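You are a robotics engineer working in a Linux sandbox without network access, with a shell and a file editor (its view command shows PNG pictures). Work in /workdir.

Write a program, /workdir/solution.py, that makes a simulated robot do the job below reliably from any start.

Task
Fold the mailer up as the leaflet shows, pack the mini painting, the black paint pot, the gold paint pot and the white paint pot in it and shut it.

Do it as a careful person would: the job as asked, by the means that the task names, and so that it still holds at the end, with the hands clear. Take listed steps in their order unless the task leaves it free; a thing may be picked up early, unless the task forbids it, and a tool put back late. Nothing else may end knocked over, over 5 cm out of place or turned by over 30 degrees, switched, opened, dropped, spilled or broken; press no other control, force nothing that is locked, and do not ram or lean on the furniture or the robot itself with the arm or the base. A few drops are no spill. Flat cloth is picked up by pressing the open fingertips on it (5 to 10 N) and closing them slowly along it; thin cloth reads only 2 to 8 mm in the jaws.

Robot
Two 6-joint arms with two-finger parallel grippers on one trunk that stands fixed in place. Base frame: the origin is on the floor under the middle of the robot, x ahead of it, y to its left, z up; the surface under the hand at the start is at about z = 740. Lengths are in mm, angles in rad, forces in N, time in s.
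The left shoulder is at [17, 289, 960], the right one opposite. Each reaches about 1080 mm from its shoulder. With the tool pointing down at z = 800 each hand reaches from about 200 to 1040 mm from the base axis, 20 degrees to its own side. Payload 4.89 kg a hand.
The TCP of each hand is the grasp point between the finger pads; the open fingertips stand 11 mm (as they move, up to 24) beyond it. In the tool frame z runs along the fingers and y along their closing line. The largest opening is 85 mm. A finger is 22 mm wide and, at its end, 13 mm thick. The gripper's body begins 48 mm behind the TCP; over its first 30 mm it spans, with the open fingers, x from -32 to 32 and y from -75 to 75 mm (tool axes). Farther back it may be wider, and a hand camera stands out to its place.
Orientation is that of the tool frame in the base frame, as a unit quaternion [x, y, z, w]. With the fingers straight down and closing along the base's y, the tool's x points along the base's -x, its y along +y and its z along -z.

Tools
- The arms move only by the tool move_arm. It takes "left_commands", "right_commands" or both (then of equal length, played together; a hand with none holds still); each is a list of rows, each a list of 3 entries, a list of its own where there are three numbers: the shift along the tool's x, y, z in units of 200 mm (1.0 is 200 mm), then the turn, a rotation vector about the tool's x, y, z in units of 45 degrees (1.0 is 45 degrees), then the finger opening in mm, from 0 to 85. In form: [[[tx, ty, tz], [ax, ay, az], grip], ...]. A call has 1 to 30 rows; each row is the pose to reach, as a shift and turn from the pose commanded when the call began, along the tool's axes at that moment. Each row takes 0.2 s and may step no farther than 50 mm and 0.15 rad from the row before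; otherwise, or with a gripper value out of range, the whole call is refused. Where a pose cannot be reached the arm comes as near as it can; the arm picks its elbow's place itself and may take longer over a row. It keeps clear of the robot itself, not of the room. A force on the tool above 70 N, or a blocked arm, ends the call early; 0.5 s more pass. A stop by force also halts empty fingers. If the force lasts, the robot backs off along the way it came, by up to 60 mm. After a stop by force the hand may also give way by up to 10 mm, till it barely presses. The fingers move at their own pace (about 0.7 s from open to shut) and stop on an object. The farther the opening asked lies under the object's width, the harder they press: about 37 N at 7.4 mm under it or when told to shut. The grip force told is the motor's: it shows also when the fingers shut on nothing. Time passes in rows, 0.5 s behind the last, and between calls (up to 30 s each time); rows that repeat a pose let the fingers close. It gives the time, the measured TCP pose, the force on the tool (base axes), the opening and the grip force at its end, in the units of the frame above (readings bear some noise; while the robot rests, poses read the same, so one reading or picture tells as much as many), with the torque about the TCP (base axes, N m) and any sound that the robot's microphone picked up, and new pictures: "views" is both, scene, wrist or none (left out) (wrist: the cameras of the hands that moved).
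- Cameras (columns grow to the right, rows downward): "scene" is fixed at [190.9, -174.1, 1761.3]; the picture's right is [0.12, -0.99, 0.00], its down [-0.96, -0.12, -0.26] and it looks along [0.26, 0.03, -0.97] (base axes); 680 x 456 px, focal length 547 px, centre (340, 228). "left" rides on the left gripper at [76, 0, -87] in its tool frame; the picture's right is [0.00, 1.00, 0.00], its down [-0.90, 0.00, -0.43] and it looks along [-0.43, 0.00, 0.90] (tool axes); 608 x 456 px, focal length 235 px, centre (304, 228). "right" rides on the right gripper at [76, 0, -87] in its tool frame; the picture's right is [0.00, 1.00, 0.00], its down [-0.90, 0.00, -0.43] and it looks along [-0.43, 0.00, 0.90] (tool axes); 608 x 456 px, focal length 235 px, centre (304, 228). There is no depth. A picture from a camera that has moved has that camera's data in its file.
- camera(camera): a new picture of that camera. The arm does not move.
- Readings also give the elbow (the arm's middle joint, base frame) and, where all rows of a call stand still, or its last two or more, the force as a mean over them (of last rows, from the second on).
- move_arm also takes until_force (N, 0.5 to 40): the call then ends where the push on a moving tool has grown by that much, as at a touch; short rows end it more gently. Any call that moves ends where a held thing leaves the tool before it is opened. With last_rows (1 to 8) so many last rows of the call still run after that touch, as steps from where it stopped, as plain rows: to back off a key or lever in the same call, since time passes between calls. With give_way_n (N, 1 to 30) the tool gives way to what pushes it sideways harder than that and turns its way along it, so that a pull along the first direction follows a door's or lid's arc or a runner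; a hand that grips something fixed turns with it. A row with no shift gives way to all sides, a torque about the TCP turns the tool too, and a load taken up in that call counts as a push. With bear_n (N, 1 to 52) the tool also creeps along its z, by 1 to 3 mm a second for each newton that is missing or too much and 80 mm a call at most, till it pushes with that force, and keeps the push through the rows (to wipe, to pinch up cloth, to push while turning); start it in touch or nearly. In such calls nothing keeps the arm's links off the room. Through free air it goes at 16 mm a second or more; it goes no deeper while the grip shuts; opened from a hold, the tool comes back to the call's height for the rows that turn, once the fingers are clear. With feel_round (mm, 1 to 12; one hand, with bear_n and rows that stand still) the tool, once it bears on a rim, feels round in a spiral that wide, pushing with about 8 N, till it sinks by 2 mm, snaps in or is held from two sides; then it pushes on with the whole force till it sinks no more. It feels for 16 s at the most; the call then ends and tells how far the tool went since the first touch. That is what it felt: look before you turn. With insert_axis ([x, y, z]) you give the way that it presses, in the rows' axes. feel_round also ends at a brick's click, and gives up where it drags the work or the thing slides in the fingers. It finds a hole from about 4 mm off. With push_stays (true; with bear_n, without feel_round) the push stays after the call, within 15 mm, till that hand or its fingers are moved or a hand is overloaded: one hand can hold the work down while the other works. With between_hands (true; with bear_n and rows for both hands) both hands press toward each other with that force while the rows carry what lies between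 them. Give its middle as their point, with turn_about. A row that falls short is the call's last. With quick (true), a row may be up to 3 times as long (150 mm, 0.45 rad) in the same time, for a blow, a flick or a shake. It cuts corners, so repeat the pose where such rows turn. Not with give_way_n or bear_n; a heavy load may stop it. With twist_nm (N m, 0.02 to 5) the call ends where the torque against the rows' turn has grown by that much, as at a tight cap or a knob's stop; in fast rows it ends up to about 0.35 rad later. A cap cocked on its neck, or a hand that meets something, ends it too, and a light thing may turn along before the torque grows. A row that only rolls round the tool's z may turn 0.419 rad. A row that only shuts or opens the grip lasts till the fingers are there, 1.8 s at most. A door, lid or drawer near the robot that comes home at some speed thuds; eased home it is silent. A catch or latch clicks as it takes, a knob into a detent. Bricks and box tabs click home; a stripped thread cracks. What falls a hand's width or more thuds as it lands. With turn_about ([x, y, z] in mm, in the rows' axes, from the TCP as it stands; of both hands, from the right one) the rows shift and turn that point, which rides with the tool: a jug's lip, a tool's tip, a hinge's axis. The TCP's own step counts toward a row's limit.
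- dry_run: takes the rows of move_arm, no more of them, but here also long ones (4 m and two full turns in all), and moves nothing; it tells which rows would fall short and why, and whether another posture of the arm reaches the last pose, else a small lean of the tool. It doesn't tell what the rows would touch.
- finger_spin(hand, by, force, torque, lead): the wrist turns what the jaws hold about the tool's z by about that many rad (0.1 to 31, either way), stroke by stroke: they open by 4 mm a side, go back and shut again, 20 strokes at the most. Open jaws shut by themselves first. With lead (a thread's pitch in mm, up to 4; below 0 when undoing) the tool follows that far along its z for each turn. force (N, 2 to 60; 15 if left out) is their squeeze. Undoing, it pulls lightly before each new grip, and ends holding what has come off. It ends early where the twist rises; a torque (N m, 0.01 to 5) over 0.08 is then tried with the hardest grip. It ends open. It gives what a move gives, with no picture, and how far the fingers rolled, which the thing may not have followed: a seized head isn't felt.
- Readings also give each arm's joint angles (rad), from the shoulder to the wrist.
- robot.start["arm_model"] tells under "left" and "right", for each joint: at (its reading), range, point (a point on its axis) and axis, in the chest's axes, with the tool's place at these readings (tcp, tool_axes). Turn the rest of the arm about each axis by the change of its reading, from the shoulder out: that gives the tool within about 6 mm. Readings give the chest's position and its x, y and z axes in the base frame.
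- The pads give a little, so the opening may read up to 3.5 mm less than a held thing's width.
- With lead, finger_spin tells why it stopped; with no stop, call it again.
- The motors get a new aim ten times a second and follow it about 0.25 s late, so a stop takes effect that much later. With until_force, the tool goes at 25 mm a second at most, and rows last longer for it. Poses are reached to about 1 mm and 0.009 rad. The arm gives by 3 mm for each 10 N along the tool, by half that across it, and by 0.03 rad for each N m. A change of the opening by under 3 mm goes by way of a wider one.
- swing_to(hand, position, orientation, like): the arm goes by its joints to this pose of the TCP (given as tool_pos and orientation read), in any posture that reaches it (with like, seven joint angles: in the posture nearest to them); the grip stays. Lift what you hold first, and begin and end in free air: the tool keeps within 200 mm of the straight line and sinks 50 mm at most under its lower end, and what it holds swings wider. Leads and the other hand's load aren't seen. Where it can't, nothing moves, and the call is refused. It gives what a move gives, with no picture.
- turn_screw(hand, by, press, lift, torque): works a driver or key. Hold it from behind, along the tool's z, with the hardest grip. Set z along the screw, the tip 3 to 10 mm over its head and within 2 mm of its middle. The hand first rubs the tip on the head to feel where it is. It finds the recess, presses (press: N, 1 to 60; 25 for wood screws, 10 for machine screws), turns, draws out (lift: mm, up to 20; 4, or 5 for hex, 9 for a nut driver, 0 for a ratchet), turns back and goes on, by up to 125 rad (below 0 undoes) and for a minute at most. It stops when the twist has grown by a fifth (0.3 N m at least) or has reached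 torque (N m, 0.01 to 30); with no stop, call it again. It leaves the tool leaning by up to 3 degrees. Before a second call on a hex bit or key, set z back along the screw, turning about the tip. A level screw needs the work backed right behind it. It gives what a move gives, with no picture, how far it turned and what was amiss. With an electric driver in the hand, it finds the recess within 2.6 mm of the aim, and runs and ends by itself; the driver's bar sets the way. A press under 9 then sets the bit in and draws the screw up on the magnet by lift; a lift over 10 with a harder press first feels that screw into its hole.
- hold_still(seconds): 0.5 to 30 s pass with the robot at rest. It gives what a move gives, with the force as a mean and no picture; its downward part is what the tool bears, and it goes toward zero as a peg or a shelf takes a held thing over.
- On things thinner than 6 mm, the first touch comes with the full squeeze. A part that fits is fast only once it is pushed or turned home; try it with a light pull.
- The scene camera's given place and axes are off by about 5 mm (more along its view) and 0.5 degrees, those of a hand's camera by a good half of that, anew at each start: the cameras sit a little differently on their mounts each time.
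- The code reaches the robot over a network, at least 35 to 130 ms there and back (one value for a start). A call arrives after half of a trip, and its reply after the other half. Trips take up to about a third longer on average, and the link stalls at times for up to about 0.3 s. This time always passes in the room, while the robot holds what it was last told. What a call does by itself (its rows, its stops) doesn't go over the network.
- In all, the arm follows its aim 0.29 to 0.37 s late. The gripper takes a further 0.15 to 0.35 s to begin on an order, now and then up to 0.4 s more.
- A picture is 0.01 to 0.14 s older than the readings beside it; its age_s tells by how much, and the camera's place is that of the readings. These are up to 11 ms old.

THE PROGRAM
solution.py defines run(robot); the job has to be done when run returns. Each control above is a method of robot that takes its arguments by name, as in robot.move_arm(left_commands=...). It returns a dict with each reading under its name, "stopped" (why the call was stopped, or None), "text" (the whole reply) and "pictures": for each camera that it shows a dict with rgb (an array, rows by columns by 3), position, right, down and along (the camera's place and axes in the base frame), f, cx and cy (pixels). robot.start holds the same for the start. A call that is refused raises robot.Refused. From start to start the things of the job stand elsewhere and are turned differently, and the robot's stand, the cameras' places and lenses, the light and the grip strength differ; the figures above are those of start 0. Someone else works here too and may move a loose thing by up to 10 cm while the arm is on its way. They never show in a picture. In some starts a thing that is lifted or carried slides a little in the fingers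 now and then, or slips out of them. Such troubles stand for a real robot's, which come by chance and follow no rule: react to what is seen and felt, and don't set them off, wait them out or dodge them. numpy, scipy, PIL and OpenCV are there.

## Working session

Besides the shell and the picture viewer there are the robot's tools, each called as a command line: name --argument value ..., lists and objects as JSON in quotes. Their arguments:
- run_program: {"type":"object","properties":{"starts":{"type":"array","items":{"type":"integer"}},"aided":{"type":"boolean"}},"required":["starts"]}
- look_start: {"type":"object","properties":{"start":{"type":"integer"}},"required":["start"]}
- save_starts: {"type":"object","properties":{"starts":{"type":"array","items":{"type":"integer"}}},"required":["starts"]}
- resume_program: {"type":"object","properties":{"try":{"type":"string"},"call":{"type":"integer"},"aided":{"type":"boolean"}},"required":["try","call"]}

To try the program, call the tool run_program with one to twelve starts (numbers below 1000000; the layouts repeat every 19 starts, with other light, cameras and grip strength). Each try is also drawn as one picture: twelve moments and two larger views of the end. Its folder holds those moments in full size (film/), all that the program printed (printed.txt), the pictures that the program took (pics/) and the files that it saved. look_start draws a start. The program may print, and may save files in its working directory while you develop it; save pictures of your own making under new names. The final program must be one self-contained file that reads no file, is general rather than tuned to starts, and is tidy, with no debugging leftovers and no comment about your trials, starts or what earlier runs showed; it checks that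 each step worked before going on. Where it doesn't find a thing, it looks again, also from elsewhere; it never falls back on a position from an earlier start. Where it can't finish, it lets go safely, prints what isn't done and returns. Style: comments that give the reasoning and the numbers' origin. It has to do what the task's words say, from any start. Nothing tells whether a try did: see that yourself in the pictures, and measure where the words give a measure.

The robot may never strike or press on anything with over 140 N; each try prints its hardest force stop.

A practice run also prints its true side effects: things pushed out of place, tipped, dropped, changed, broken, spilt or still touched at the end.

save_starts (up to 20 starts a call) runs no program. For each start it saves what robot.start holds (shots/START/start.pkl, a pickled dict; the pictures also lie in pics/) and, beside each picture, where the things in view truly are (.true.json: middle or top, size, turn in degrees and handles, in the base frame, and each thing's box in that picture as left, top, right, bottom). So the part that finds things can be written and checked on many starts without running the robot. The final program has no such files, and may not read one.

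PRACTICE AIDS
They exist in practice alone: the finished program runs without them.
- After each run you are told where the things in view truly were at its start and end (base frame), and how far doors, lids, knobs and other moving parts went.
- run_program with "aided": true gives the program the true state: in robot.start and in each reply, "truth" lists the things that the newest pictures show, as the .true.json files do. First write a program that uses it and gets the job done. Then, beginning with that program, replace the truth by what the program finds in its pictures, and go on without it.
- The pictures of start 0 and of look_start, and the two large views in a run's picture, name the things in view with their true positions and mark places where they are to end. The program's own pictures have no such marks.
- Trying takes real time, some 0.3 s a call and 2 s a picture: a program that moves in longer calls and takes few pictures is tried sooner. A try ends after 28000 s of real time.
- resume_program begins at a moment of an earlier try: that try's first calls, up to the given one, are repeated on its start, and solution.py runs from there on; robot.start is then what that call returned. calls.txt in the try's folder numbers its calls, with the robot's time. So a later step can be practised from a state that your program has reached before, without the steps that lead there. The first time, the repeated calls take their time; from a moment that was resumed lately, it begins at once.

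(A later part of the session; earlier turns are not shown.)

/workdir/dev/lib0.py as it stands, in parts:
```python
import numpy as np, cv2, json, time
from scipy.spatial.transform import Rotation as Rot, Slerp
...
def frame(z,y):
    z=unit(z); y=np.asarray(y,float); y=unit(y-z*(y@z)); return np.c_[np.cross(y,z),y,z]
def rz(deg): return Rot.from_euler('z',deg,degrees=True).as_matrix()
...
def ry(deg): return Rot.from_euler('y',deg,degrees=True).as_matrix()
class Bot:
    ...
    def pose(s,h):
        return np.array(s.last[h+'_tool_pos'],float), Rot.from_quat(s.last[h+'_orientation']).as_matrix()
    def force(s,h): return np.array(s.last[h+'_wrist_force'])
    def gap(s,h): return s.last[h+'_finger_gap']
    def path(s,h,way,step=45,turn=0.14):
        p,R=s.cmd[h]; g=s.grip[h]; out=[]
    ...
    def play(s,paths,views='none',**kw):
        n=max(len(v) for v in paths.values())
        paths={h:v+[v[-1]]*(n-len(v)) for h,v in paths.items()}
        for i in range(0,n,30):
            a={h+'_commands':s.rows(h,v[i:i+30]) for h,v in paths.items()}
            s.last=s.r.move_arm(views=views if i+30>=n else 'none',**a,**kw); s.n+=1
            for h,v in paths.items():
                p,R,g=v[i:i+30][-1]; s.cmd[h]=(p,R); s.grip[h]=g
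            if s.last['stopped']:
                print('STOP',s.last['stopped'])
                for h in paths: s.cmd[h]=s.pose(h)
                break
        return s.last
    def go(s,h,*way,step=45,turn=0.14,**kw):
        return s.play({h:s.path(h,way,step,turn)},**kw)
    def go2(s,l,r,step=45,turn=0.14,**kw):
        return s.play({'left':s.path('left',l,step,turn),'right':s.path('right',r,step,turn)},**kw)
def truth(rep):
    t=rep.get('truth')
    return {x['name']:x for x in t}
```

View /workdir/tmp/a.png

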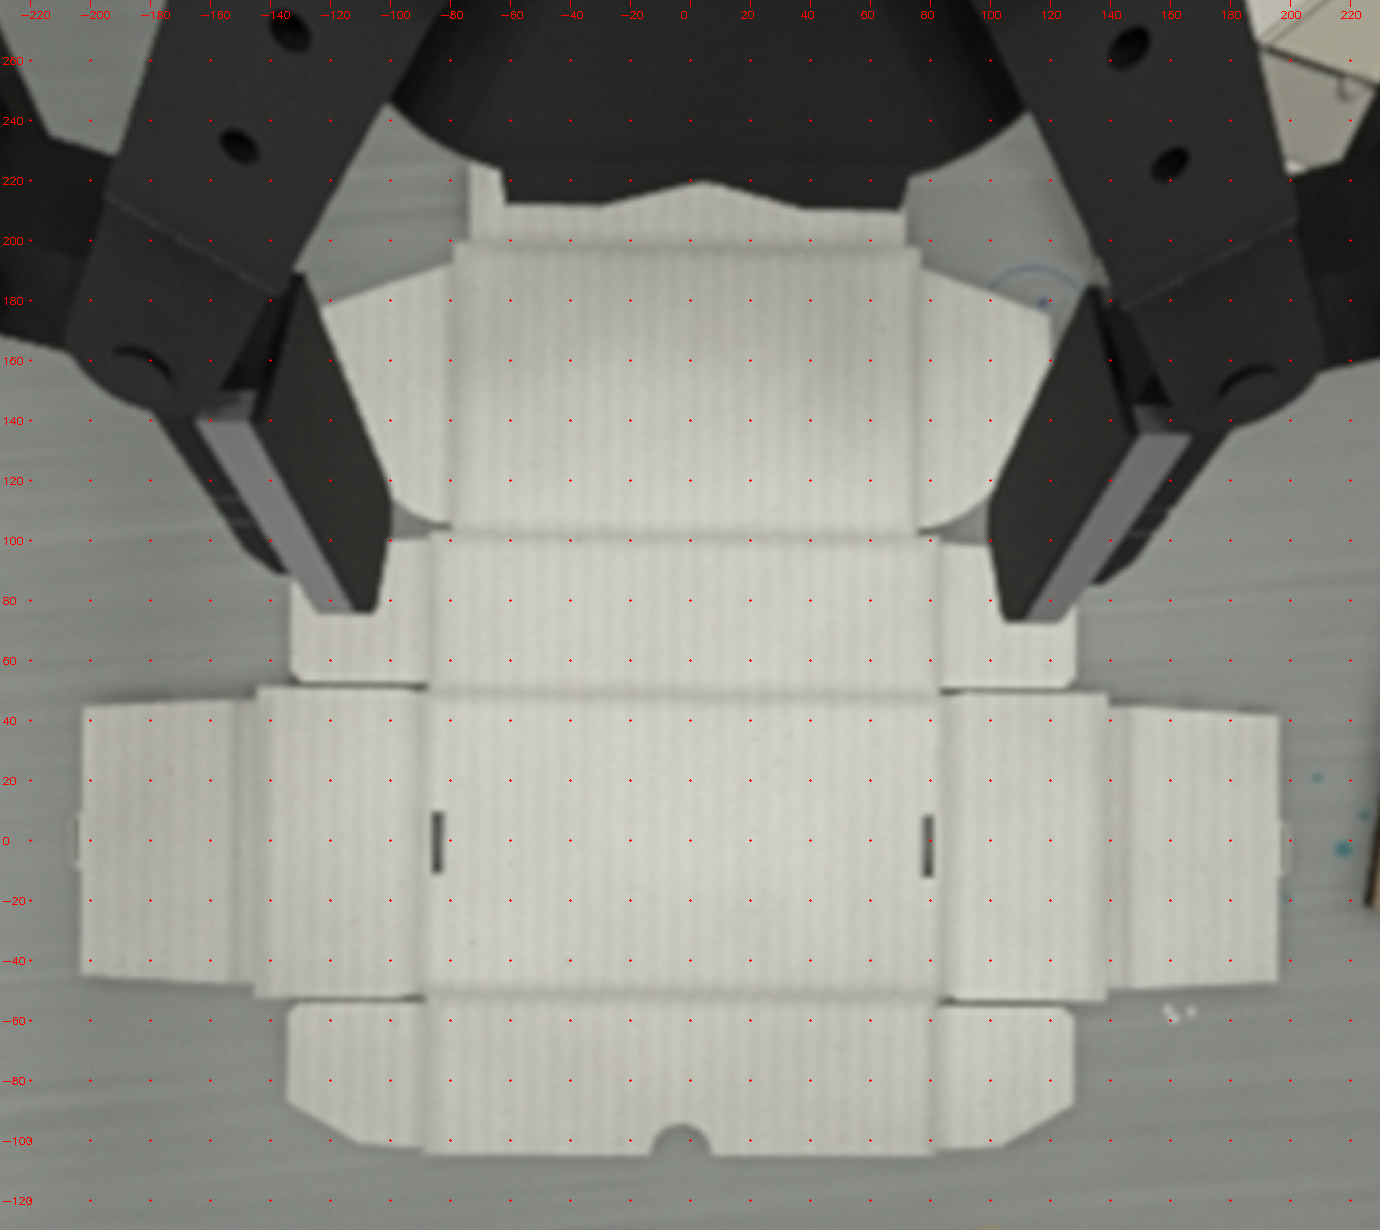

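View /workdir/tmp/b.png

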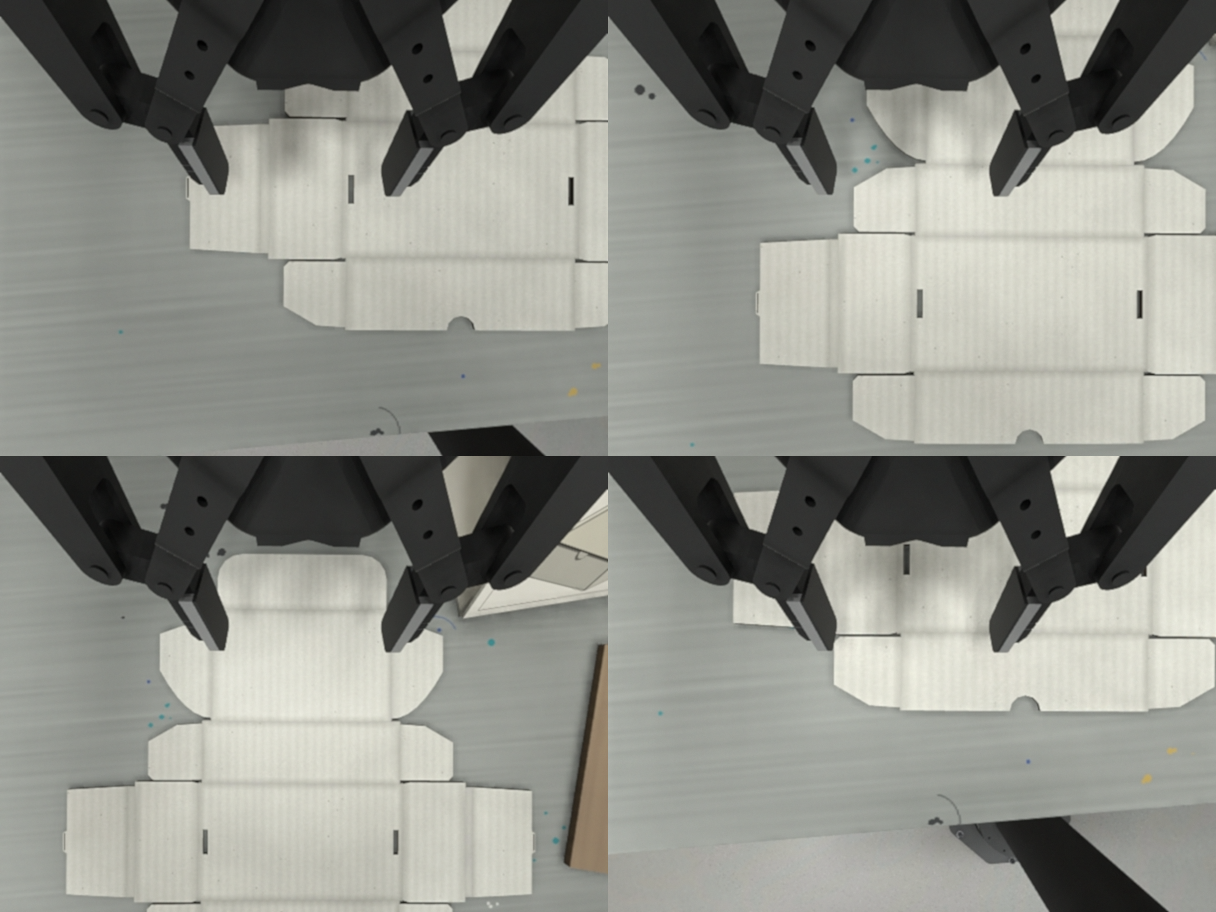

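```bash
cd /workdir; cat >> dev/lib0.py <<'EOF'
DOWN=frame([0,0,-1],[-1,0,0])
TIP=24.0
class Box:
    def __init__(s,c,yaw):
        s.c=np.array([c[0],c[1],740.0]); s.M=rz(yaw); s.yaw=yaw
    def W(s,p): return s.c+s.M@np.asarray(p,float)
    def L(s,p): return s.M.T@(np.asarray(p,float)-s.c)
    def tip(s,p,R,g=None,off=(0,0,TIP)):
        return (s.W(np.asarray(p,float)-R@np.asarray(off,float)),s.M@R,g)
SHORT={'front wall':'F','back wall':'B','lid':'Lid','tuck flap':'T','left front ear':'lfe','right front ear':'rfe','left back ear':'lbe','right back ear':'rbe','left outer wall':'lo','left wall top':'lt','left inner wall':'li','right outer wall':'ro','right wall top':'rt','right inner wall':'ri','left lid wing':'lw','right lid wing':'rw'}
def angles(rep):
    T=truth(rep); m=T.get('mailer',{})
    return ' '.join(f"{v}={T['mailer '+k]['now']:.0f}" for k,v in SHORT.items() if 'mailer '+k in T)+f" | {m.get('centre')} {m.get('yaw')} t{m.get('tilt')}"
def st(b,X,h,tag=''):
    p,R=b.pose(h); print(f"{b.last['clock']:.1f} #{b.n} {tag} {h} tip",X.L(p+R@[0,0,TIP]),'F',X.M.T@b.force(h),'gap',b.gap(h))
def see(b,tag='',cam='scene'):
    r=b.r.camera(camera=cam); b.n+=1; print('  SEE',b.n,tag,angles(r)); return r
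EOF
cat > dev/e2.py <<'EOF'
def run(robot):
    b=Bot(robot)
    m=truth(robot.start)['mailer']; X=Box(m['centre'],m['yaw'])
    Rr=ry(30)@DOWN; Rl=DOWN
    b.go2([X.tip([-40,-125,150],Rl,0),X.tip([-40,-125,15],Rl,0)],[X.tip([90,15,200],Rr,0),X.tip([55,15,25],Rr,0)])
    st(b,X,'left');st(b,X,'right')
    r=b.go('right',X.tip([55,15,-5],Rr),step=5,until_force=10); st(b,X,'right','touch'); print(r['text'][:400])
    b.cmd['right']=b.pose('right')
    r=b.go('right',(None,),(None,),(None,),bear_n=15,push_stays=True); st(b,X,'right','bear'); print(r['text'][:600])
    r=b.go('left',X.tip([-40,-125,-5],Rl),step=3,until_force=4); st(b,X,'left','table'); st(b,X,'right')
    p,R=b.pose('left'); z0=X.L(p+R@[0,0,TIP])[2]+X.M.T.dot(b.force('left'))[2]*0.3
    print('z0',z0)
    b.go('left',X.tip([-40,-125,z0+0.6],Rl),(None,)); st(b,X,'left','up')
    r=b.go('left',X.tip([-40,-110,z0+0.6],Rl),step=2,until_force=4); st(b,X,'left','edge'); st(b,X,'right')
    p,R=b.pose('left'); y0=X.L(p+R@[0,0,TIP])[1]
    see(b); see(b,cam='left')
    Lr=-y0-11-51.3-0.3
    for a in [5,10,20,30,45,60]:
        b.go('left',X.tip([-40,-51.3-11-Lr*np.cos(np.radians(a)),z0+0.6+Lr*np.sin(np.radians(a))],Rl),step=3); st(b,X,'left',str(a)); see(b)
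    see(b,cam='left')
EOF
cat dev/lib0.py dev/e2.py > solution.py
```

```text
(no output)
```

run_program --starts '[13]' --aided true

```text
start 13: the program ran to its end; ended at 22 s after 21 calls; force stops 0; side effects: mailer is still touched; picture: runs/003_start13/film.png
truly, at the start (base frame, mm): mailer middle [538.0, 237.0, 741.0], turned -95.0 degrees; mini painting middle [524.0, -117.0, 754.0], turned 170.0 degrees; mailer inside top [542.0, 237.0, 743.0], turned -95.0 degrees; black paint pot middle [631.0, -82.0, 758.0], turned 158.0 degrees; gold paint pot middle [612.0, -157.0, 758.0], turned 167.0 degrees; white paint pot middle [593.0, -233.0, 758.0], turned 176.0 degrees; mailer left back ear middle [625.0, 340.0, 741.0], turned to 0.0 degrees (shut 90.0, open 0.0); mailer left outer wall middle [548.0, 355.0, 741.0], turned to -0.0 degrees (shut 90.0, open 0.0); mailer left wall top middle [551.0, 386.0, 741.0], turned to -0.0 degrees (shut 90.0, open 0.0); mailer left inner wall middle [553.0, 416.0, 741.0], turned to -0.0 degrees (shut 90.0, open 0.0); mailer left lid wing middle [703.0, 322.0, 741.0], turned to 0.0 degrees (shut 90.0, open 0.0); mailer back wall middle [617.0, 230.0, 741.0], turned to -0.0 degrees (shut 90.0, open 0.0); mailer left front ear middle [470.0, 353.0, 741.0], turned to -0.0 degrees (shut 90.0, open 0.0); mailer lid middle [694.0, 223.0, 741.0], turned to -0.0 degrees (shut 90.0, open 0.0); mailer front wall middle [460.0, 244.0, 741.0], turned to 0.0 degrees (shut 90.0, open 0.0); mailer tuck flap middle [767.0, 217.0, 741.0], turned to -0.0 degrees (shut 90.0, open 0.0)
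truly, at the end (base frame, mm): mailer middle [539.0, 239.0, 741.0], turned -95.0 degrees; mini painting middle [524.0, -117.0, 754.0], turned 170.0 degrees; mailer inside top [543.0, 239.0, 743.0], turned -95.0 degrees; black paint pot middle [631.0, -82.0, 758.0], turned 158.0 degrees; white paint pot middle [593.0, -233.0, 758.0], turned 176.0 degrees; mailer right outer wall middle [529.0, 121.0, 741.0], turned to 0.0 degrees (shut 90.0, open 0.0); mailer right back ear middle [607.0, 123.0, 741.0], turned to 0.0 degrees (shut 90.0, open 0.0); mailer front wall middle [461.0, 246.0, 742.0], turned to 0.0 degrees (shut 90.0, open 0.0); mailer right wall top middle [526.0, 91.0, 742.0], turned to -0.0 degrees (shut 90.0, open 0.0); mailer back wall middle [618.0, 233.0, 741.0], turned to 0.0 degrees (shut 90.0, open 0.0); mailer left front ear middle [471.0, 356.0, 742.0], turned to -0.0 degrees (shut 90.0, open 0.0); mailer right front ear middle [452.0, 137.0, 742.0], turned to 0.0 degrees (shut 90.0, open 0.0); mailer right inner wall middle [524.0, 61.0, 742.0], turned to -0.0 degrees (shut 90.0, open 0.0); mailer left outer wall middle [549.0, 358.0, 742.0], turned to 0.1 degrees (shut 90.0, open 0.0); mailer right lid wing middle [687.0, 127.0, 741.0], turned to 0.0 degrees (shut 90.0, open 0.0); mailer lid middle [695.0, 226.0, 742.0], turned to -0.0 degrees (shut 90.0, open 0.0)
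truly, parts that move: mailer left back ear turns from 90 (shut) to 0 (open) degrees: 0 at the start, 0 to 0 on the way, 0 at the end; mailer left outer wall turns from 90 (shut) to 0 (open) degrees: -0 at the start, -0 to 0.1 on the way, 0.1 at the end; mailer left wall top turns from 90 (shut) to 0 (open) degrees: -0 at the start, -0 to -0 on the way, -0 at the end; mailer left inner wall turns from 90 (shut) to 0 (open) degrees: -0 at the start, -0 to -0 on the way, -0 at the end; mailer left lid wing turns from 90 (shut) to 0 (open) degrees: 0 at the start, 0 to 0 on the way, 0 at the end; mailer back wall turns from 90 (shut) to 0 (open) degrees: -0 at the start, -0 to -0 on the way, 0 at the end; mailer left front ear turns from 90 (shut) to 0 (open) degrees: -0 at the start, -0 to -0 on the way, -0 at the end; mailer lid turns from 90 (shut) to 0 (open) degrees: -0 at the start, -0 to -0 on the way, -0 at the end
.001, 0.002]
left_wrist_force: [-0.1, -0.2, 0.7]
left_mean force: [-0.04, 0.17, 0.01]
left_wrist_torque: [0.02, -0.02, -0.01]
left_finger_gap: 0.1
left_gripper_force: 32.4
left_joint angles: [-0.003, 0.211, 0.0, 2.492, 2.709, 1.573, -0.091]
left_elbow: [148.8, 413.5, 1375.9]
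right_tool_pos: [547.3, 169.8, 766.2]
right_orientation: [0.042, 0.965, 0.259, 0.013]
right_wrist_force: [-1.0, -4.1, 10.4]
right_mean force: [-1.74, -3.49, 9.14]
right_still pressing with: 15
right_wrist_torque: [-0.05, 0.04, 0.01]
right_fin
STOP stopped in row 7 (left hand): the force on the tool changed by as much as was asked; the commanded pose now lies on the row's line, as far along as the tool got
9.1 #4 table left tip [ -40.3 -126.2   -0.1] F [-0.4  0.3 -0.7] gap 0.1
9.1 #4  right tip [53.7 15.2  5.3] F [ 5.9 -0.7 12.6] gap 0.1
z0 -0.30975996519494853
10.2 #5 up left tip [ -39.2 -124.4    0.1] F [-0.1  0.3  0.6] gap 0.1
STOP stopped in row 4 (left hand): the force on the tool changed by as much as was asked; the commanded pose now lies on the row's line, as far along as the tool got
11.6 #6 edge left tip [ -38.3 -120.6    0. ] F [-1.1  0.1  0.8] gap 0.1
11.6 #6  right tip [53.3 15.5  5.5] F [ 4.9  0.5 13. ] gap 0.1
  SEE 7  F=0 B=0 lfe=-0 rfe=0 rbe=0 lo=0 ro=0 rt=-0 ri=-0 rw=0 | [539.0, 239.0, 741.0] -95.0 t0
  SEE 8  F=0 B=0 lfe=-0 rfe=0 rbe=0 lo=0 ro=0 rt=-0 ri=-0 rw=0 | [539.0, 239.0, 741.0] -95.0 t0
12.9 #9 5 left tip [ -40.8 -121.1    4.4] F [ 1.1 -0.7 -1.1] gap 0.1
  SEE 10  F=0 B=0 lfe=-0 rfe=0 rbe=0 lo=0 ro=0 rt=-0 ri=-0 rw=0 | [539.0, 239.0, 741.0] -95.0 t0
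14.1 #11 10 left tip [ -41.4 -120.2   10.4] F [-0.2  0.4  0.3] gap 0.1
  SEE 12  F=0 B=0 lfe=-0 rfe=0 rbe=0 lo=0 ro=0 rt=-0 ri=-0 rw=0 | [539.0, 239.0, 741.0] -95.0 t0
15.7 #13 20 left tip [ -42.  -117.5   20.5] F [0.1 0.5 0.7] gap 0.1
  SEE 14  F=0 B=0 lfe=-0 rfe=0 rbe=0 lo=0 ro=0 rt=-0 ri=-0 rw=0 | [539.0, 239.0, 741.0] -95.0 t0
17.3 #15 30 left tip [ -41.4 -113.1   29.6] F [0.8 0.5 0. ] gap 0.1
  SEE 16  F=0 B=0 lfe=-0 rfe=0 rbe=0 lo=0 ro=0 rt=-0 ri=-0 rw=0 | [539.0, 239.0, 741.0] -95.0 t0
19.3 #17 45 left tip [ -41.8 -104.2   41.9] F [ 0.3  0.2 -0.7] gap 0.1
  SEE 18  F=0 B=0 lfe=-0 rfe=0 rbe=0 lo=0 ro=0 rt=-0 ri=-0 rw=0 | [539.0, 239.0, 741.0] -95.0 t0
21.3 #19 60 left tip [-41.  -92.1  49.7] F [-0.7 -0.6  1.2] gap 0.1
  SEE 20  F=0 B=0 lfe=-0 rfe=0 rbe=0 lo=0 ro=0 rt=-0 ri=-0 rw=0 | [539.0, 239.0, 741.0] -95.0 t0
  SEE 21  F=0 B=0 lfe=-0 rfe=0 rbe=0 lo=0 ro=0 rt=-0 ri=-0 rw=0 | [539.0, 239.0, 741.0] -95.0 t0
```

```bash
cd /workdir; cut -c1-250 runs/003_start13/printed.txt | head -22
```

```text
3.7 #1  left tip [ -40.2 -125.2   15. ] F [-0.1  0.1 -0.1] gap 0.1
3.7 #1  right tip [58.1 13.6 29.3] F [-0.2 -0.6  0. ] gap 0.1
STOP stopped in row 6 (right hand): the force on the tool changed by as much as was asked; the commanded pose now lies on the row's line, as far along as the tool got
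5.7 #2 touch right tip [55.5 14.7  6.7] F [-0.3  0.7  1.1] gap 0.1
clock: 5.7
left_tool_pos: [416.8, 287.9, 779.0]
left_orientation: [0.043, 0.999, 0.001, 0.002]
left_wrist_force: [0.0, -0.5, 0.0]
left_wrist_torque: [0.01, -0.05, -0.03]
left_finger_gap: 0.1
left_gripper_force: 32.6
left_joint angles: [-0.003, 0.211, 0.0, 2.492, 2.707, 1.573, -0.091]
left_elbow: [148.8, 413.5, 1375.9]
right_tool_pos: [546.7, 168.4, 767.5]
right_orientation: [0.042, 0.965, 0.26, 0.
7.0 #3 bear right tip [54.1 15.2  5.4] F [ 4.2 -0.6 10.4] gap 0.1
clock: 7.0
left_tool_pos: [416.6, 287.8, 779.1]
left_orientation: [0.043, 0.999, 0.001, 0.002]
left_wrist_force: [-0.1, -0.2, 0.7]
left_mean force: [-0.04, 0.17, 0.01]
left_wrist_torque: [0.02, -0.02, -0.01]
```

View /workdir/runs/003_start13/film.png

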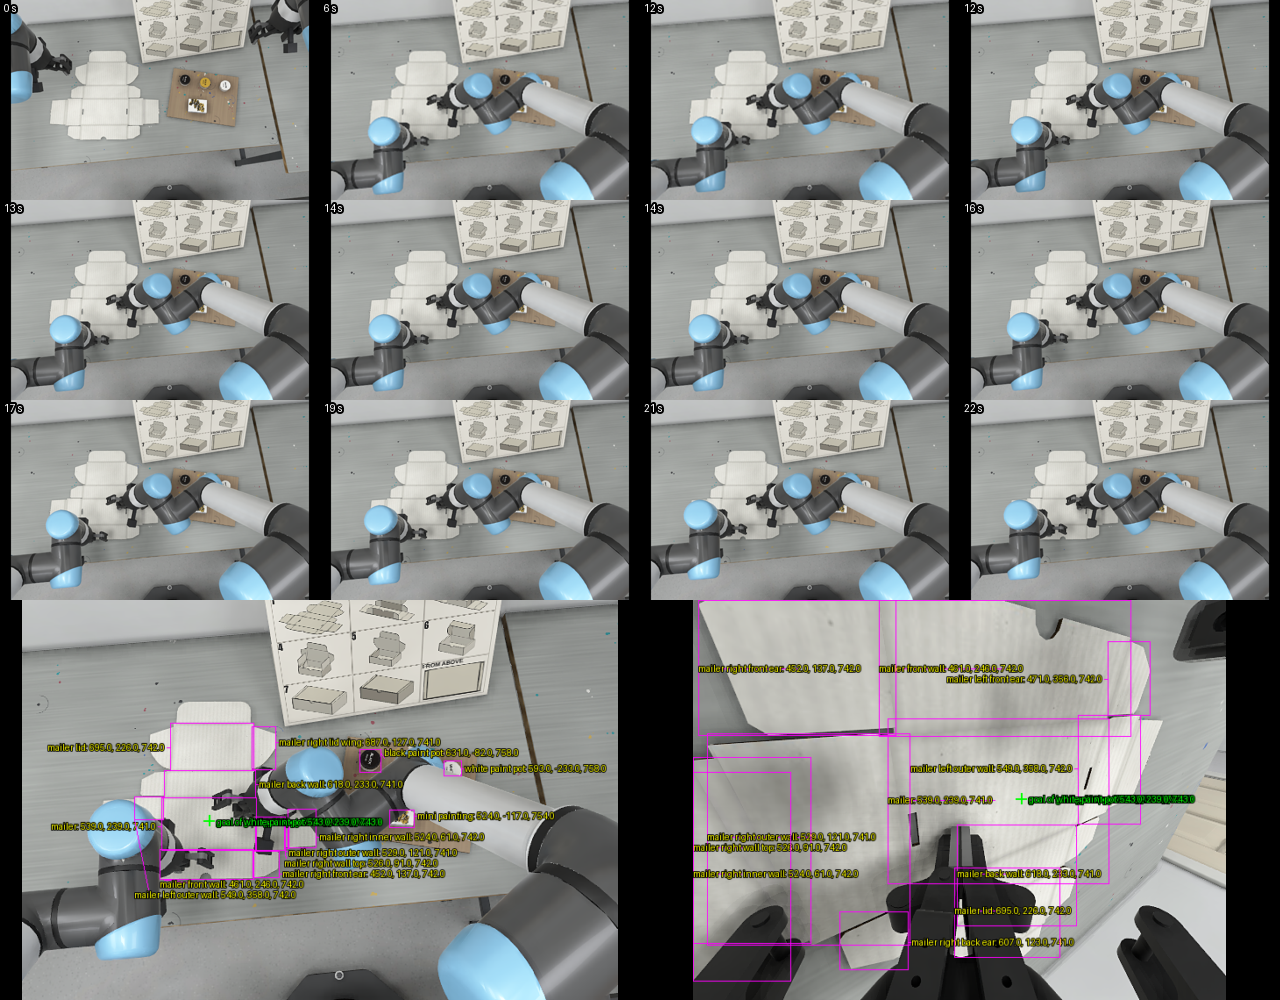

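```bash
cd /workdir; python3 - <<'EOF'
s=open('dev/lib0.py').read()
old=s[s.index("            for h,v in paths.items():\n                p,R,g=v[i:i+30][-1]"):s.index("        return s.last\n    def go(")]
new='''            why=s.last['stopped']
            for h,v in paths.items():
                part=v[i:i+30]; p,R,g=part[-1]
                if why:
                    m=re.search(r'row (\\d+)',why)
                    if m and "row's line" in why:
                        chain=[s.cmd[h]]+[x[:2] for x in part]; q=s.pose(h)[0]; best=None
                        for k in range(max(0,int(m.group(1))-1),int(m.group(1))):
                            (a,Ra),(c,Rc)=chain[k],chain[k+1]; d=c-a
                            t=(q-a)@d/(d@d) if d@d>1e-9 else 0
                            p=a+t*d; R=Ra@Rot.from_rotvec(np.clip(t,0,1)*Rot.from_matrix(Ra.T@Rc).as_rotvec()).as_matrix()
                    else: p,R=s.pose(h)
                s.cmd[h]=(p,R); s.grip[h]=g
            if why:
                print('STOP',why[:150] if "row's line" not in why else why[:32]); break
'''
s=s.replace(old,new).replace('import numpy as np, cv2, json, time','import numpy as np, cv2, json, time, re')
s=s.replace("""X.L(p+R@[0,0,TIP]),'F'""","""X.L(p+R@[0,0,TIP]),'err',X.M.T@(p-b.cmd[h][0]),'F'""")
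open('dev/lib0.py','w').write(s)
EOF
cat > dev/e2.py <<'EOF'
def run(robot):
    b=Bot(robot)
    m=truth(robot.start)['mailer']; X=Box(m['centre'],m['yaw'])
    Rr=ry(30)@DOWN; Rl=DOWN
    b.go2([X.tip([-40,-125,150],Rl,0),X.tip([-40,-125,15],Rl,0)],[X.tip([90,15,200],Rr,0),X.tip([55,15,25],Rr,0)])
    for d in ([0,0,0],[5,0,0],[10,0,0],[5,0,0],[0,0,0],[0,5,0],[0,10,0],[0,5,0],[0,0,0],[0,0,5],[0,0,10],[0,0,5],[0,0,0],[0,0,0],[0,0,-1],[0,0,0],[0,0,1]):
        b.go('left',X.tip(np.array([-40,-125,15])+d,Rl),step=5); st(b,X,'left',str(d))
    st(b,X,'right')
    b.go('right',X.tip([55,15,8],Rr),step=5); st(b,X,'right')
    for z in (6,4,2,0):
        b.go('right',X.tip([55,15,z],Rr),step=5); st(b,X,'right',str(z))
    for z in (3,2,1,0,-1,-2,0,1):
        b.go('left',X.tip([-40,-125,z],Rl),step=5); st(b,X,'left',str(z))
    for y in (-120,-118,-117,-116,-115):
        b.go('left',X.tip([-40,y,1],Rl),step=5); st(b,X,'left',str(y))
        if (X.M.T@b.force('left'))[1]<-4: break
    Lr=-y-11-51.3
    for a in [5,10,20,30,45,60]:
        b.go('left',X.tip([-40,-51.3-11-Lr*np.cos(np.radians(a)),1+Lr*np.sin(np.radians(a))],Rl),step=3); st(b,X,'left',str(a)); see(b)
    see(b,cam='left')
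EOF
cat dev/lib0.py dev/e2.py > solution.py
```

```text
(no output)
```

run_program --starts '[13]' --aided true

```text
start 13: the program ran to its end; ended at 45 s after 49 calls; force stops 0; side effects: mailer is still touched; picture: runs/004_start13/film.png
truly, at the start (base frame, mm): mailer middle [538.0, 237.0, 741.0], turned -95.0 degrees; mini painting middle [524.0, -117.0, 754.0], turned 170.0 degrees; mailer inside top [542.0, 237.0, 743.0], turned -95.0 degrees; black paint pot middle [631.0, -82.0, 758.0], turned 158.0 degrees; gold paint pot middle [612.0, -157.0, 758.0], turned 167.0 degrees; white paint pot middle [593.0, -233.0, 758.0], turned 176.0 degrees; mailer left back ear middle [625.0, 340.0, 741.0], turned to 0.0 degrees (shut 90.0, open 0.0); mailer left outer wall middle [548.0, 355.0, 741.0], turned to -0.0 degrees (shut 90.0, open 0.0); mailer left wall top middle [551.0, 386.0, 741.0], turned to -0.0 degrees (shut 90.0, open 0.0); mailer left inner wall middle [553.0, 416.0, 741.0], turned to -0.0 degrees (shut 90.0, open 0.0); mailer left lid wing middle [703.0, 322.0, 741.0], turned to 0.0 degrees (shut 90.0, open 0.0); mailer back wall middle [617.0, 230.0, 741.0], turned to -0.0 degrees (shut 90.0, open 0.0); mailer left front ear middle [470.0, 353.0, 741.0], turned to -0.0 degrees (shut 90.0, open 0.0); mailer lid middle [694.0, 223.0, 741.0], turned to -0.0 degrees (shut 90.0, open 0.0); mailer front wall middle [460.0, 244.0, 741.0], turned to 0.0 degrees (shut 90.0, open 0.0); mailer tuck flap middle [767.0, 217.0, 741.0], turned to -0.0 degrees (shut 90.0, open 0.0)
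truly, at the end (base frame, mm): mailer middle [539.0, 237.0, 741.0], turned -95.0 degrees; mini painting middle [524.0, -117.0, 754.0], turned 170.0 degrees; mailer inside top [543.0, 237.0, 743.0], turned -95.0 degrees; black paint pot middle [631.0, -82.0, 758.0], turned 158.0 degrees; white paint pot middle [593.0, -233.0, 758.0], turned 176.0 degrees; mailer right outer wall middle [528.0, 119.0, 741.0], turned to 0.0 degrees (shut 90.0, open 0.0); mailer right back ear middle [606.0, 121.0, 741.0], turned to 0.0 degrees (shut 90.0, open 0.0); mailer front wall middle [461.0, 244.0, 742.0], turned to 1.1 degrees (shut 90.0, open 0.0); mailer right wall top middle [525.0, 89.0, 742.0], turned to -0.0 degrees (shut 90.0, open 0.0); mailer back wall middle [618.0, 230.0, 741.0], turned to 0.0 degrees (shut 90.0, open 0.0); mailer left front ear middle [472.0, 354.0, 742.0], turned to -0.0 degrees (shut 90.0, open 0.0); mailer right front ear middle [452.0, 135.0, 742.0], turned to 0.0 degrees (shut 90.0, open 0.0); mailer right inner wall middle [523.0, 59.0, 742.0], turned to -0.0 degrees (shut 90.0, open 0.0); mailer left outer wall middle [550.0, 355.0, 742.0], turned to 0.0 degrees (shut 90.0, open 0.0); mailer right lid wing middle [686.0, 124.0, 741.0], turned to 0.0 degrees (shut 90.0, open 0.0); mailer left wall top middle [552.0, 386.0, 742.0], turned to 0.0 degrees (shut 90.0, open 0.0)
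truly, parts that move: mailer left back ear turns from 90 (shut) to 0 (open) degrees: 0 at the start, 0 to 0 on the way, 0 at the end; mailer left outer wall turns from 90 (shut) to 0 (open) degrees: -0 at the start, -0 to -0 on the way, 0 at the end; mailer left wall top turns from 90 (shut) to 0 (open) degrees: -0 at the start, -0 to -0 on the way, 0 at the end; mailer left inner wall turns from 90 (shut) to 0 (open) degrees: -0 at the start, -0 to -0 on the way, -0 at the end; mailer left lid wing turns from 90 (shut) to 0 (open) degrees: 0 at the start, 0 to 0 on the way, 0 at the end; mailer back wall turns from 90 (shut) to 0 (open) degrees: -0 at the start, -0 to -0 on the way, 0 at the end; mailer left front ear turns from 90 (shut) to 0 (open) degrees: -0 at the start, -0 to -0 on the way, -0 at the end; mailer lid turns from 90 (shut) to 0 (open) degrees: -0 at the start, -0 to -0 on the way, -0 at the end
3.9 #23 0 right tip [55.9 15.5  5.7] err [0.9 0.4 5.7] F [ 1.3 -2.2 12.2] gap 0.1
25.2 #24 3 left tip [ -40.6 -126.1    2.1] err [-0.6 -1.  -0.9] F [ 0.7 -0.6  0.1] gap 0.1
26.1 #25 2 left tip [ -41.6 -126.     1.3] err [-1.6 -0.9 -0.7] F [ 0.  -0.1 -0.3] gap 0.1
27.0 #26 1 left tip [ -41.7 -125.2    0.3] err [-1.7 -0.1 -0.7] F [0.3 0.3 0.6] gap 0.1
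27.9 #27 0 left tip [ -40.9 -125.5   -0.2] err [-0.8 -0.4 -0.2] F [-1.1 -0.2  2.5] gap 0.1
28.8 #28 -1 left tip [ -40.7 -125.5   -0.3] err [-0.6 -0.4  0.7] F [-1.6  0.2  5.6] gap 0.1
29.6 #29 -2 left tip [ -40.7 -125.4   -0.3] err [-0.5 -0.3  1.7] F [-3.4 -3.7  8.8] gap 0.1
30.5 #30 0 left tip [ -40.6 -125.4   -0.2] err [-0.5 -0.3 -0.2] F [-0.5 -0.1  2.4] gap 0.1
31.4 #31 1 left tip [ -40.4 -124.3    1.1] err [-0.3  0.7  0.1] F [-0.5 -0.5 -0.5] gap 0.1
32.3 #32 -120 left tip [ -39.1 -120.4    0. ] err [ 0.9 -0.3 -1. ] F [-0.1 -0.3  0.3] gap 0.1
33.2 #33 -118 left tip [ -40.1 -117.7    0.5] err [-0.1  0.4 -0.5] F [ 0.5 -0.8 -0.4] gap 0.1
34.1 #34 -117 left tip [ -40.2 -117.7    0.6] err [-0.2 -0.7 -0.4] F [-0.1 -0.   0.2] gap 0.1
35.0 #35 -116 left tip [ -40.2 -117.3    0.7] err [-0.1 -1.2 -0.3] F [-0.1 -0.8  0. ] gap 0.1
35.8 #36 -115 left tip [ -40.2 -117.     1.4] err [-0.2 -1.8  0.4] F [-0.5 -1.9  0.5] gap 0.1
36.9 #37 5 left tip [ -39.5 -115.4    5.8] err [ 0.5 -0.6  0.2] F [-1.1  0.1  0. ] gap 0.1
  SEE 38  F=1 B=0 lfe=-0 rfe=0 rbe=0 lo=0 ro=0 rt=-0 ri=-0 rw=0 | [539.0, 237.0, 741.0] -95.0 t0
38.1 #39 10 left tip [ -39.5 -115.3   10.3] err [ 0.5 -1.1  0.1] F [-0.7  0.2  0.6] gap 0.1
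  SEE 40  F=1 B=0 lfe=-0 rfe=0 rbe=0 lo=0 ro=0 rt=-0 ri=-0 rw=0 | [539.0, 237.0, 741.0] -95.0 t0
39.7 #41 20 left tip [ -39.1 -112.5   18.4] err [ 1.  -0.6 -0.6] F [0.2 0.4 0.4] gap 0.1
  SEE 42  F=1 B=0 lfe=-0 rfe=0 rbe=0 lo=0 ro=0 rt=-0 ri=-0 rw=0 | [539.0, 237.0, 741.0] -95.0 t0
41.3 #43 30 left tip [ -39.9 -107.3   27.4] err [0.1 0.7 0. ] F [-0.7 -0.4  0. ] gap 0.1
  SEE 44  F=1 B=0 lfe=-0 rfe=0 rbe=0 lo=0 ro=0 rt=-0 ri=-0 rw=0 | [539.0, 237.0, 741.0] -95.0 t0
43.1 #45 45 left tip [ -39.3 -100.    39.2] err [ 0.8 -0.3  0.9] F [ 0.2  0.3 -0.2] gap 0.1
  SEE 46  F=1 B=0 lfe=-0 rfe=0 rbe=0 lo=0 ro=0 rt=-0 ri=-0 rw=0 | [539.0, 237.0, 741.0] -95.0 t0
45.0 #47 60 left tip [-40.4 -88.5  47.1] err [-0.4  0.3  0.5] F [ 0.9 -0.8  0.5] gap 0.1
  SEE 48  F=1 B=0 lfe=-0 rfe=0 rbe=0 lo=0 ro=0 rt=-0 ri=-0 rw=0 | [539.0, 237.0, 741.0] -95.0 t0
  SEE 49  F=1 B=0 lfe=-0 rfe=0 rbe=0 lo=0 ro=0 rt=-0 ri=-0 rw=0 | [539.0, 237.0, 741.0] -95.0 t0
```

```bash
cd /workdir; cut -c1-200 $(ls -d runs/* | tail -1)/printed.txt | head -36
```

```text
4.6 #2 [0, 0, 0] left tip [ -40.2 -125.3   14.9] err [-0.1 -0.2 -0.1] F [0.5 0.  0. ] gap 0.1
5.5 #3 [5, 0, 0] left tip [ -35.  -125.4   14.8] err [ 0.1 -0.3 -0.2] F [ 0.6  0.6 -0.3] gap 0.1
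6.3 #4 [10, 0, 0] left tip [ -29.5 -125.4   15.9] err [ 0.5 -0.3  0.9] F [0.2 0.3 0.2] gap 0.1
7.2 #5 [5, 0, 0] left tip [ -34.  -125.4   14.6] err [ 1.  -0.3 -0.4] F [-0.3  0.3 -0.2] gap 0.1
8.1 #6 [0, 0, 0] left tip [ -39.6 -125.4   14.7] err [ 0.4 -0.3 -0.3] F [ 0.3 -1.   0.2] gap 0.1
9.0 #7 [0, 5, 0] left tip [ -39.3 -120.    14.6] err [ 0.7  0.1 -0.4] F [-0.1  0.3  0. ] gap 0.1
9.9 #8 [0, 10, 0] left tip [ -40.7 -115.5   14.5] err [-0.7 -0.4 -0.5] F [ 0.6 -1.2  0.2] gap 0.1
10.8 #9 [0, 5, 0] left tip [ -40.1 -120.8   14.6] err [-0.  -0.7 -0.4] F [ 0.2  0.3 -0.4] gap 0.1
11.7 #10 [0, 0, 0] left tip [ -40.2 -125.7   15.8] err [-0.2 -0.7  0.8] F [-0.4 -1.3 -0.1] gap 0.1
12.5 #11 [0, 0, 5] left tip [ -40.  -126.1   20. ] err [ 0. -1.  0.] F [-0.1 -0.2 -0.1] gap 0.1
13.4 #12 [0, 0, 10] left tip [ -39.8 -126.    24.6] err [ 0.2 -0.9 -0.4] F [-0.3 -0.9 -0.1] gap 0.1
14.3 #13 [0, 0, 5] left tip [ -39.9 -125.9   20.4] err [ 0.1 -0.8  0.4] F [-0.4 -0.6  0.1] gap 0.1
15.2 #14 [0, 0, 0] left tip [ -40.1 -125.4   16.3] err [-0.  -0.4  1.3] F [ 0.9  0.2 -0.5] gap 0.1
16.1 #15 [0, 0, 0] left tip [ -40.1 -125.6   16.2] err [-0.  -0.5  1.2] F [0.4 0.1 0.1] gap 0.1
17.0 #16 [0, 0, -1] left tip [ -40.  -125.7   15. ] err [ 0.1 -0.6  1. ] F [-0.3 -0.8 -0.8] gap 0.1
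17.9 #17 [0, 0, 0] left tip [ -40.  -125.7   15.1] err [ 0.1 -0.6  0.1] F [ 0.2 -0.1 -0.2] gap 0.1
18.7 #18 [0, 0, 1] left tip [ -39.9 -125.6   16.2] err [ 0.2 -0.5  0.2] F [0.2 0.3 0.2] gap 0.1
18.7 #18  right tip [58.7 13.8 29.1] err [ 3.7 -1.3  4.1] F [ 0.1 -0.5 -0.3] gap 0.1
20.2 #19  right tip [55.4 15.3  8.8] err [0.3 0.2 0.8] F [ 0.1 -0.3 -0.2] gap 0.1
21.3 #20 6 right tip [56.2 15.2  6.8] err [1.1 0.1 0.8] F [ 0.3 -0.7  1.1] gap 0.1
22.1 #21 4 right tip [55.8 15.4  6.1] err [0.8 0.3 2.1] F [ 3.1 -1.4  5.6] gap 0.1
23.0 #22 2 right tip [55.9 15.3  5.9] err [0.9 0.3 3.9] F [ 0.6 -2.3  8.6] gap 0.1
23.9 #23 0 right tip [55.9 15.5  5.7] err [0.9 0.4 5.7] F [ 1.3 -2.2 12.2] gap 0.1
25.2 #24 3 left tip [ -40.6 -126.1    2.1] err [-0.6 -1.  -0.9] F [ 0.7 -0.6  0.1] gap 0.1
26.1 #25 2 left tip [ -41.6 -126.     1.3] err [-1.6 -0.9 -0.7] F [ 0.  -0.1 -0.3] gap 0.1
27.0 #26 1 left tip [ -41.7 -125.2    0.3] err [-1.7 -0.1 -0.7] F [0.3 0.3 0.6] gap 0.1
27.9 #27 0 left tip [ -40.9 -125.5   -0.2] err [-0.8 -0.4 -0.2] F [-1.1 -0.2  2.5] gap 0.1
28.8 #28 -1 left tip [ -40.7 -125.5   -0.3] err [-0.6 -0.4  0.7] F [-1.6  0.2  5.6] gap 0.1
29.6 #29 -2 left tip [ -40.7 -125.4   -0.3] err [-0.5 -0.3  1.7] F [-3.4 -3.7  8.8] gap 0.1
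30.5 #30 0 left tip [ -40.6 -125.4   -0.2] err [-0.5 -0.3 -0.2] F [-0.5 -0.1  2.4] gap 0.1
31.4 #31 1 left tip [ -40.4 -124.3    1.1] err [-0.3  0.7  0.1] F [-0.5 -0.5 -0.5] gap 0.1
32.3 #32 -120 left tip [ -39.1 -120.4    0. ] err [ 0.9 -0.3 -1. ] F [-0.1 -0.3  0.3] gap 0.1
33.2 #33 -118 left tip [ -40.1 -117.7    0.5] err [-0.1  0.4 -0.5] F [ 0.5 -0.8 -0.4] gap 0.1
34.1 #34 -117 left tip [ -40.2 -117.7    0.6] err [-0.2 -0.7 -0.4] F [-0.1 -0.   0.2] gap 0.1
35.0 #35 -116 left tip [ -40.2 -117.3    0.7] err [-0.1 -1.2 -0.3] F [-0.1 -0.8  0. ] gap 0.1
35.8 #36 -115 left tip [ -40.2 -117.     1.4] err [-0.2 -1.8  0.4] F [-0.5 -1.9  0.5] gap 0.1
```

```bash
cd /workdir; cat > dev/e2.py <<'EOF'
def run(robot):
    import os
    print(os.getcwd(), os.path.exists('/workdir/dev'))
    b=Bot(robot)
    m=truth(robot.start)['mailer']; X=Box(m['centre'],m['yaw'])
    Rr=ry(30)@DOWN; Rl=DOWN
    b.go2([X.tip([-40,-125,150],Rl,0),X.tip([-40,-125,15],Rl,0)],[X.tip([90,25,200],Rr,0),X.tip([55,25,25],Rr,0)])
    b.go('right',X.tip([55,25,-5],Rr),(None,),step=5); st(b,X,'right')
    b.go('left',X.tip([-40,-125,0.8],Rl),(None,),step=5); st(b,X,'left')
    for y in (-117,-115,-114,-113,-112,-111,-110):
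        b.go('left',X.tip([-40,y,0.8],Rl),step=5); st(b,X,'left',str(y))
        if (X.M.T@b.force('left'))[1]<-7: break
    Lr=-y-11-51.3
    for a in [3,6,10,20,30,45]:
        b.go('left',X.tip([-40,-51.3-11-Lr*np.cos(np.radians(a)),0.8+Lr*np.sin(np.radians(a))],Rl),step=3); st(b,X,'left',str(a)); see(b)
    see(b,cam='left')
    b.go('left',X.tip([-40,-135,45],Rl),step=5); see(b,'released')
    robot.hold_still(seconds=10); see(b,'10 s later')
    for y in (-90,-80,-70,-62,-52,-42,-32):
        b.go('left',X.tip([-40,-135,12],Rl),step=15)
        if y<-60: z=20
        else: z=30
        b.go('left',X.tip([-40,-100,z],Rl),X.tip([-40,y,z],Rl),(None,),(None,),step=8); st(b,X,'left',str(y)); print(b.last['left_mean force']); see(b,'pushed')
        b.go('left',X.tip([-40,-125,z],Rl),step=15); see(b,'released')
    robot.hold_still(seconds=20); see(b,'20 s later')
EOF
cat dev/lib0.py dev/e2.py > solution.py
```

```text
(no output)
```

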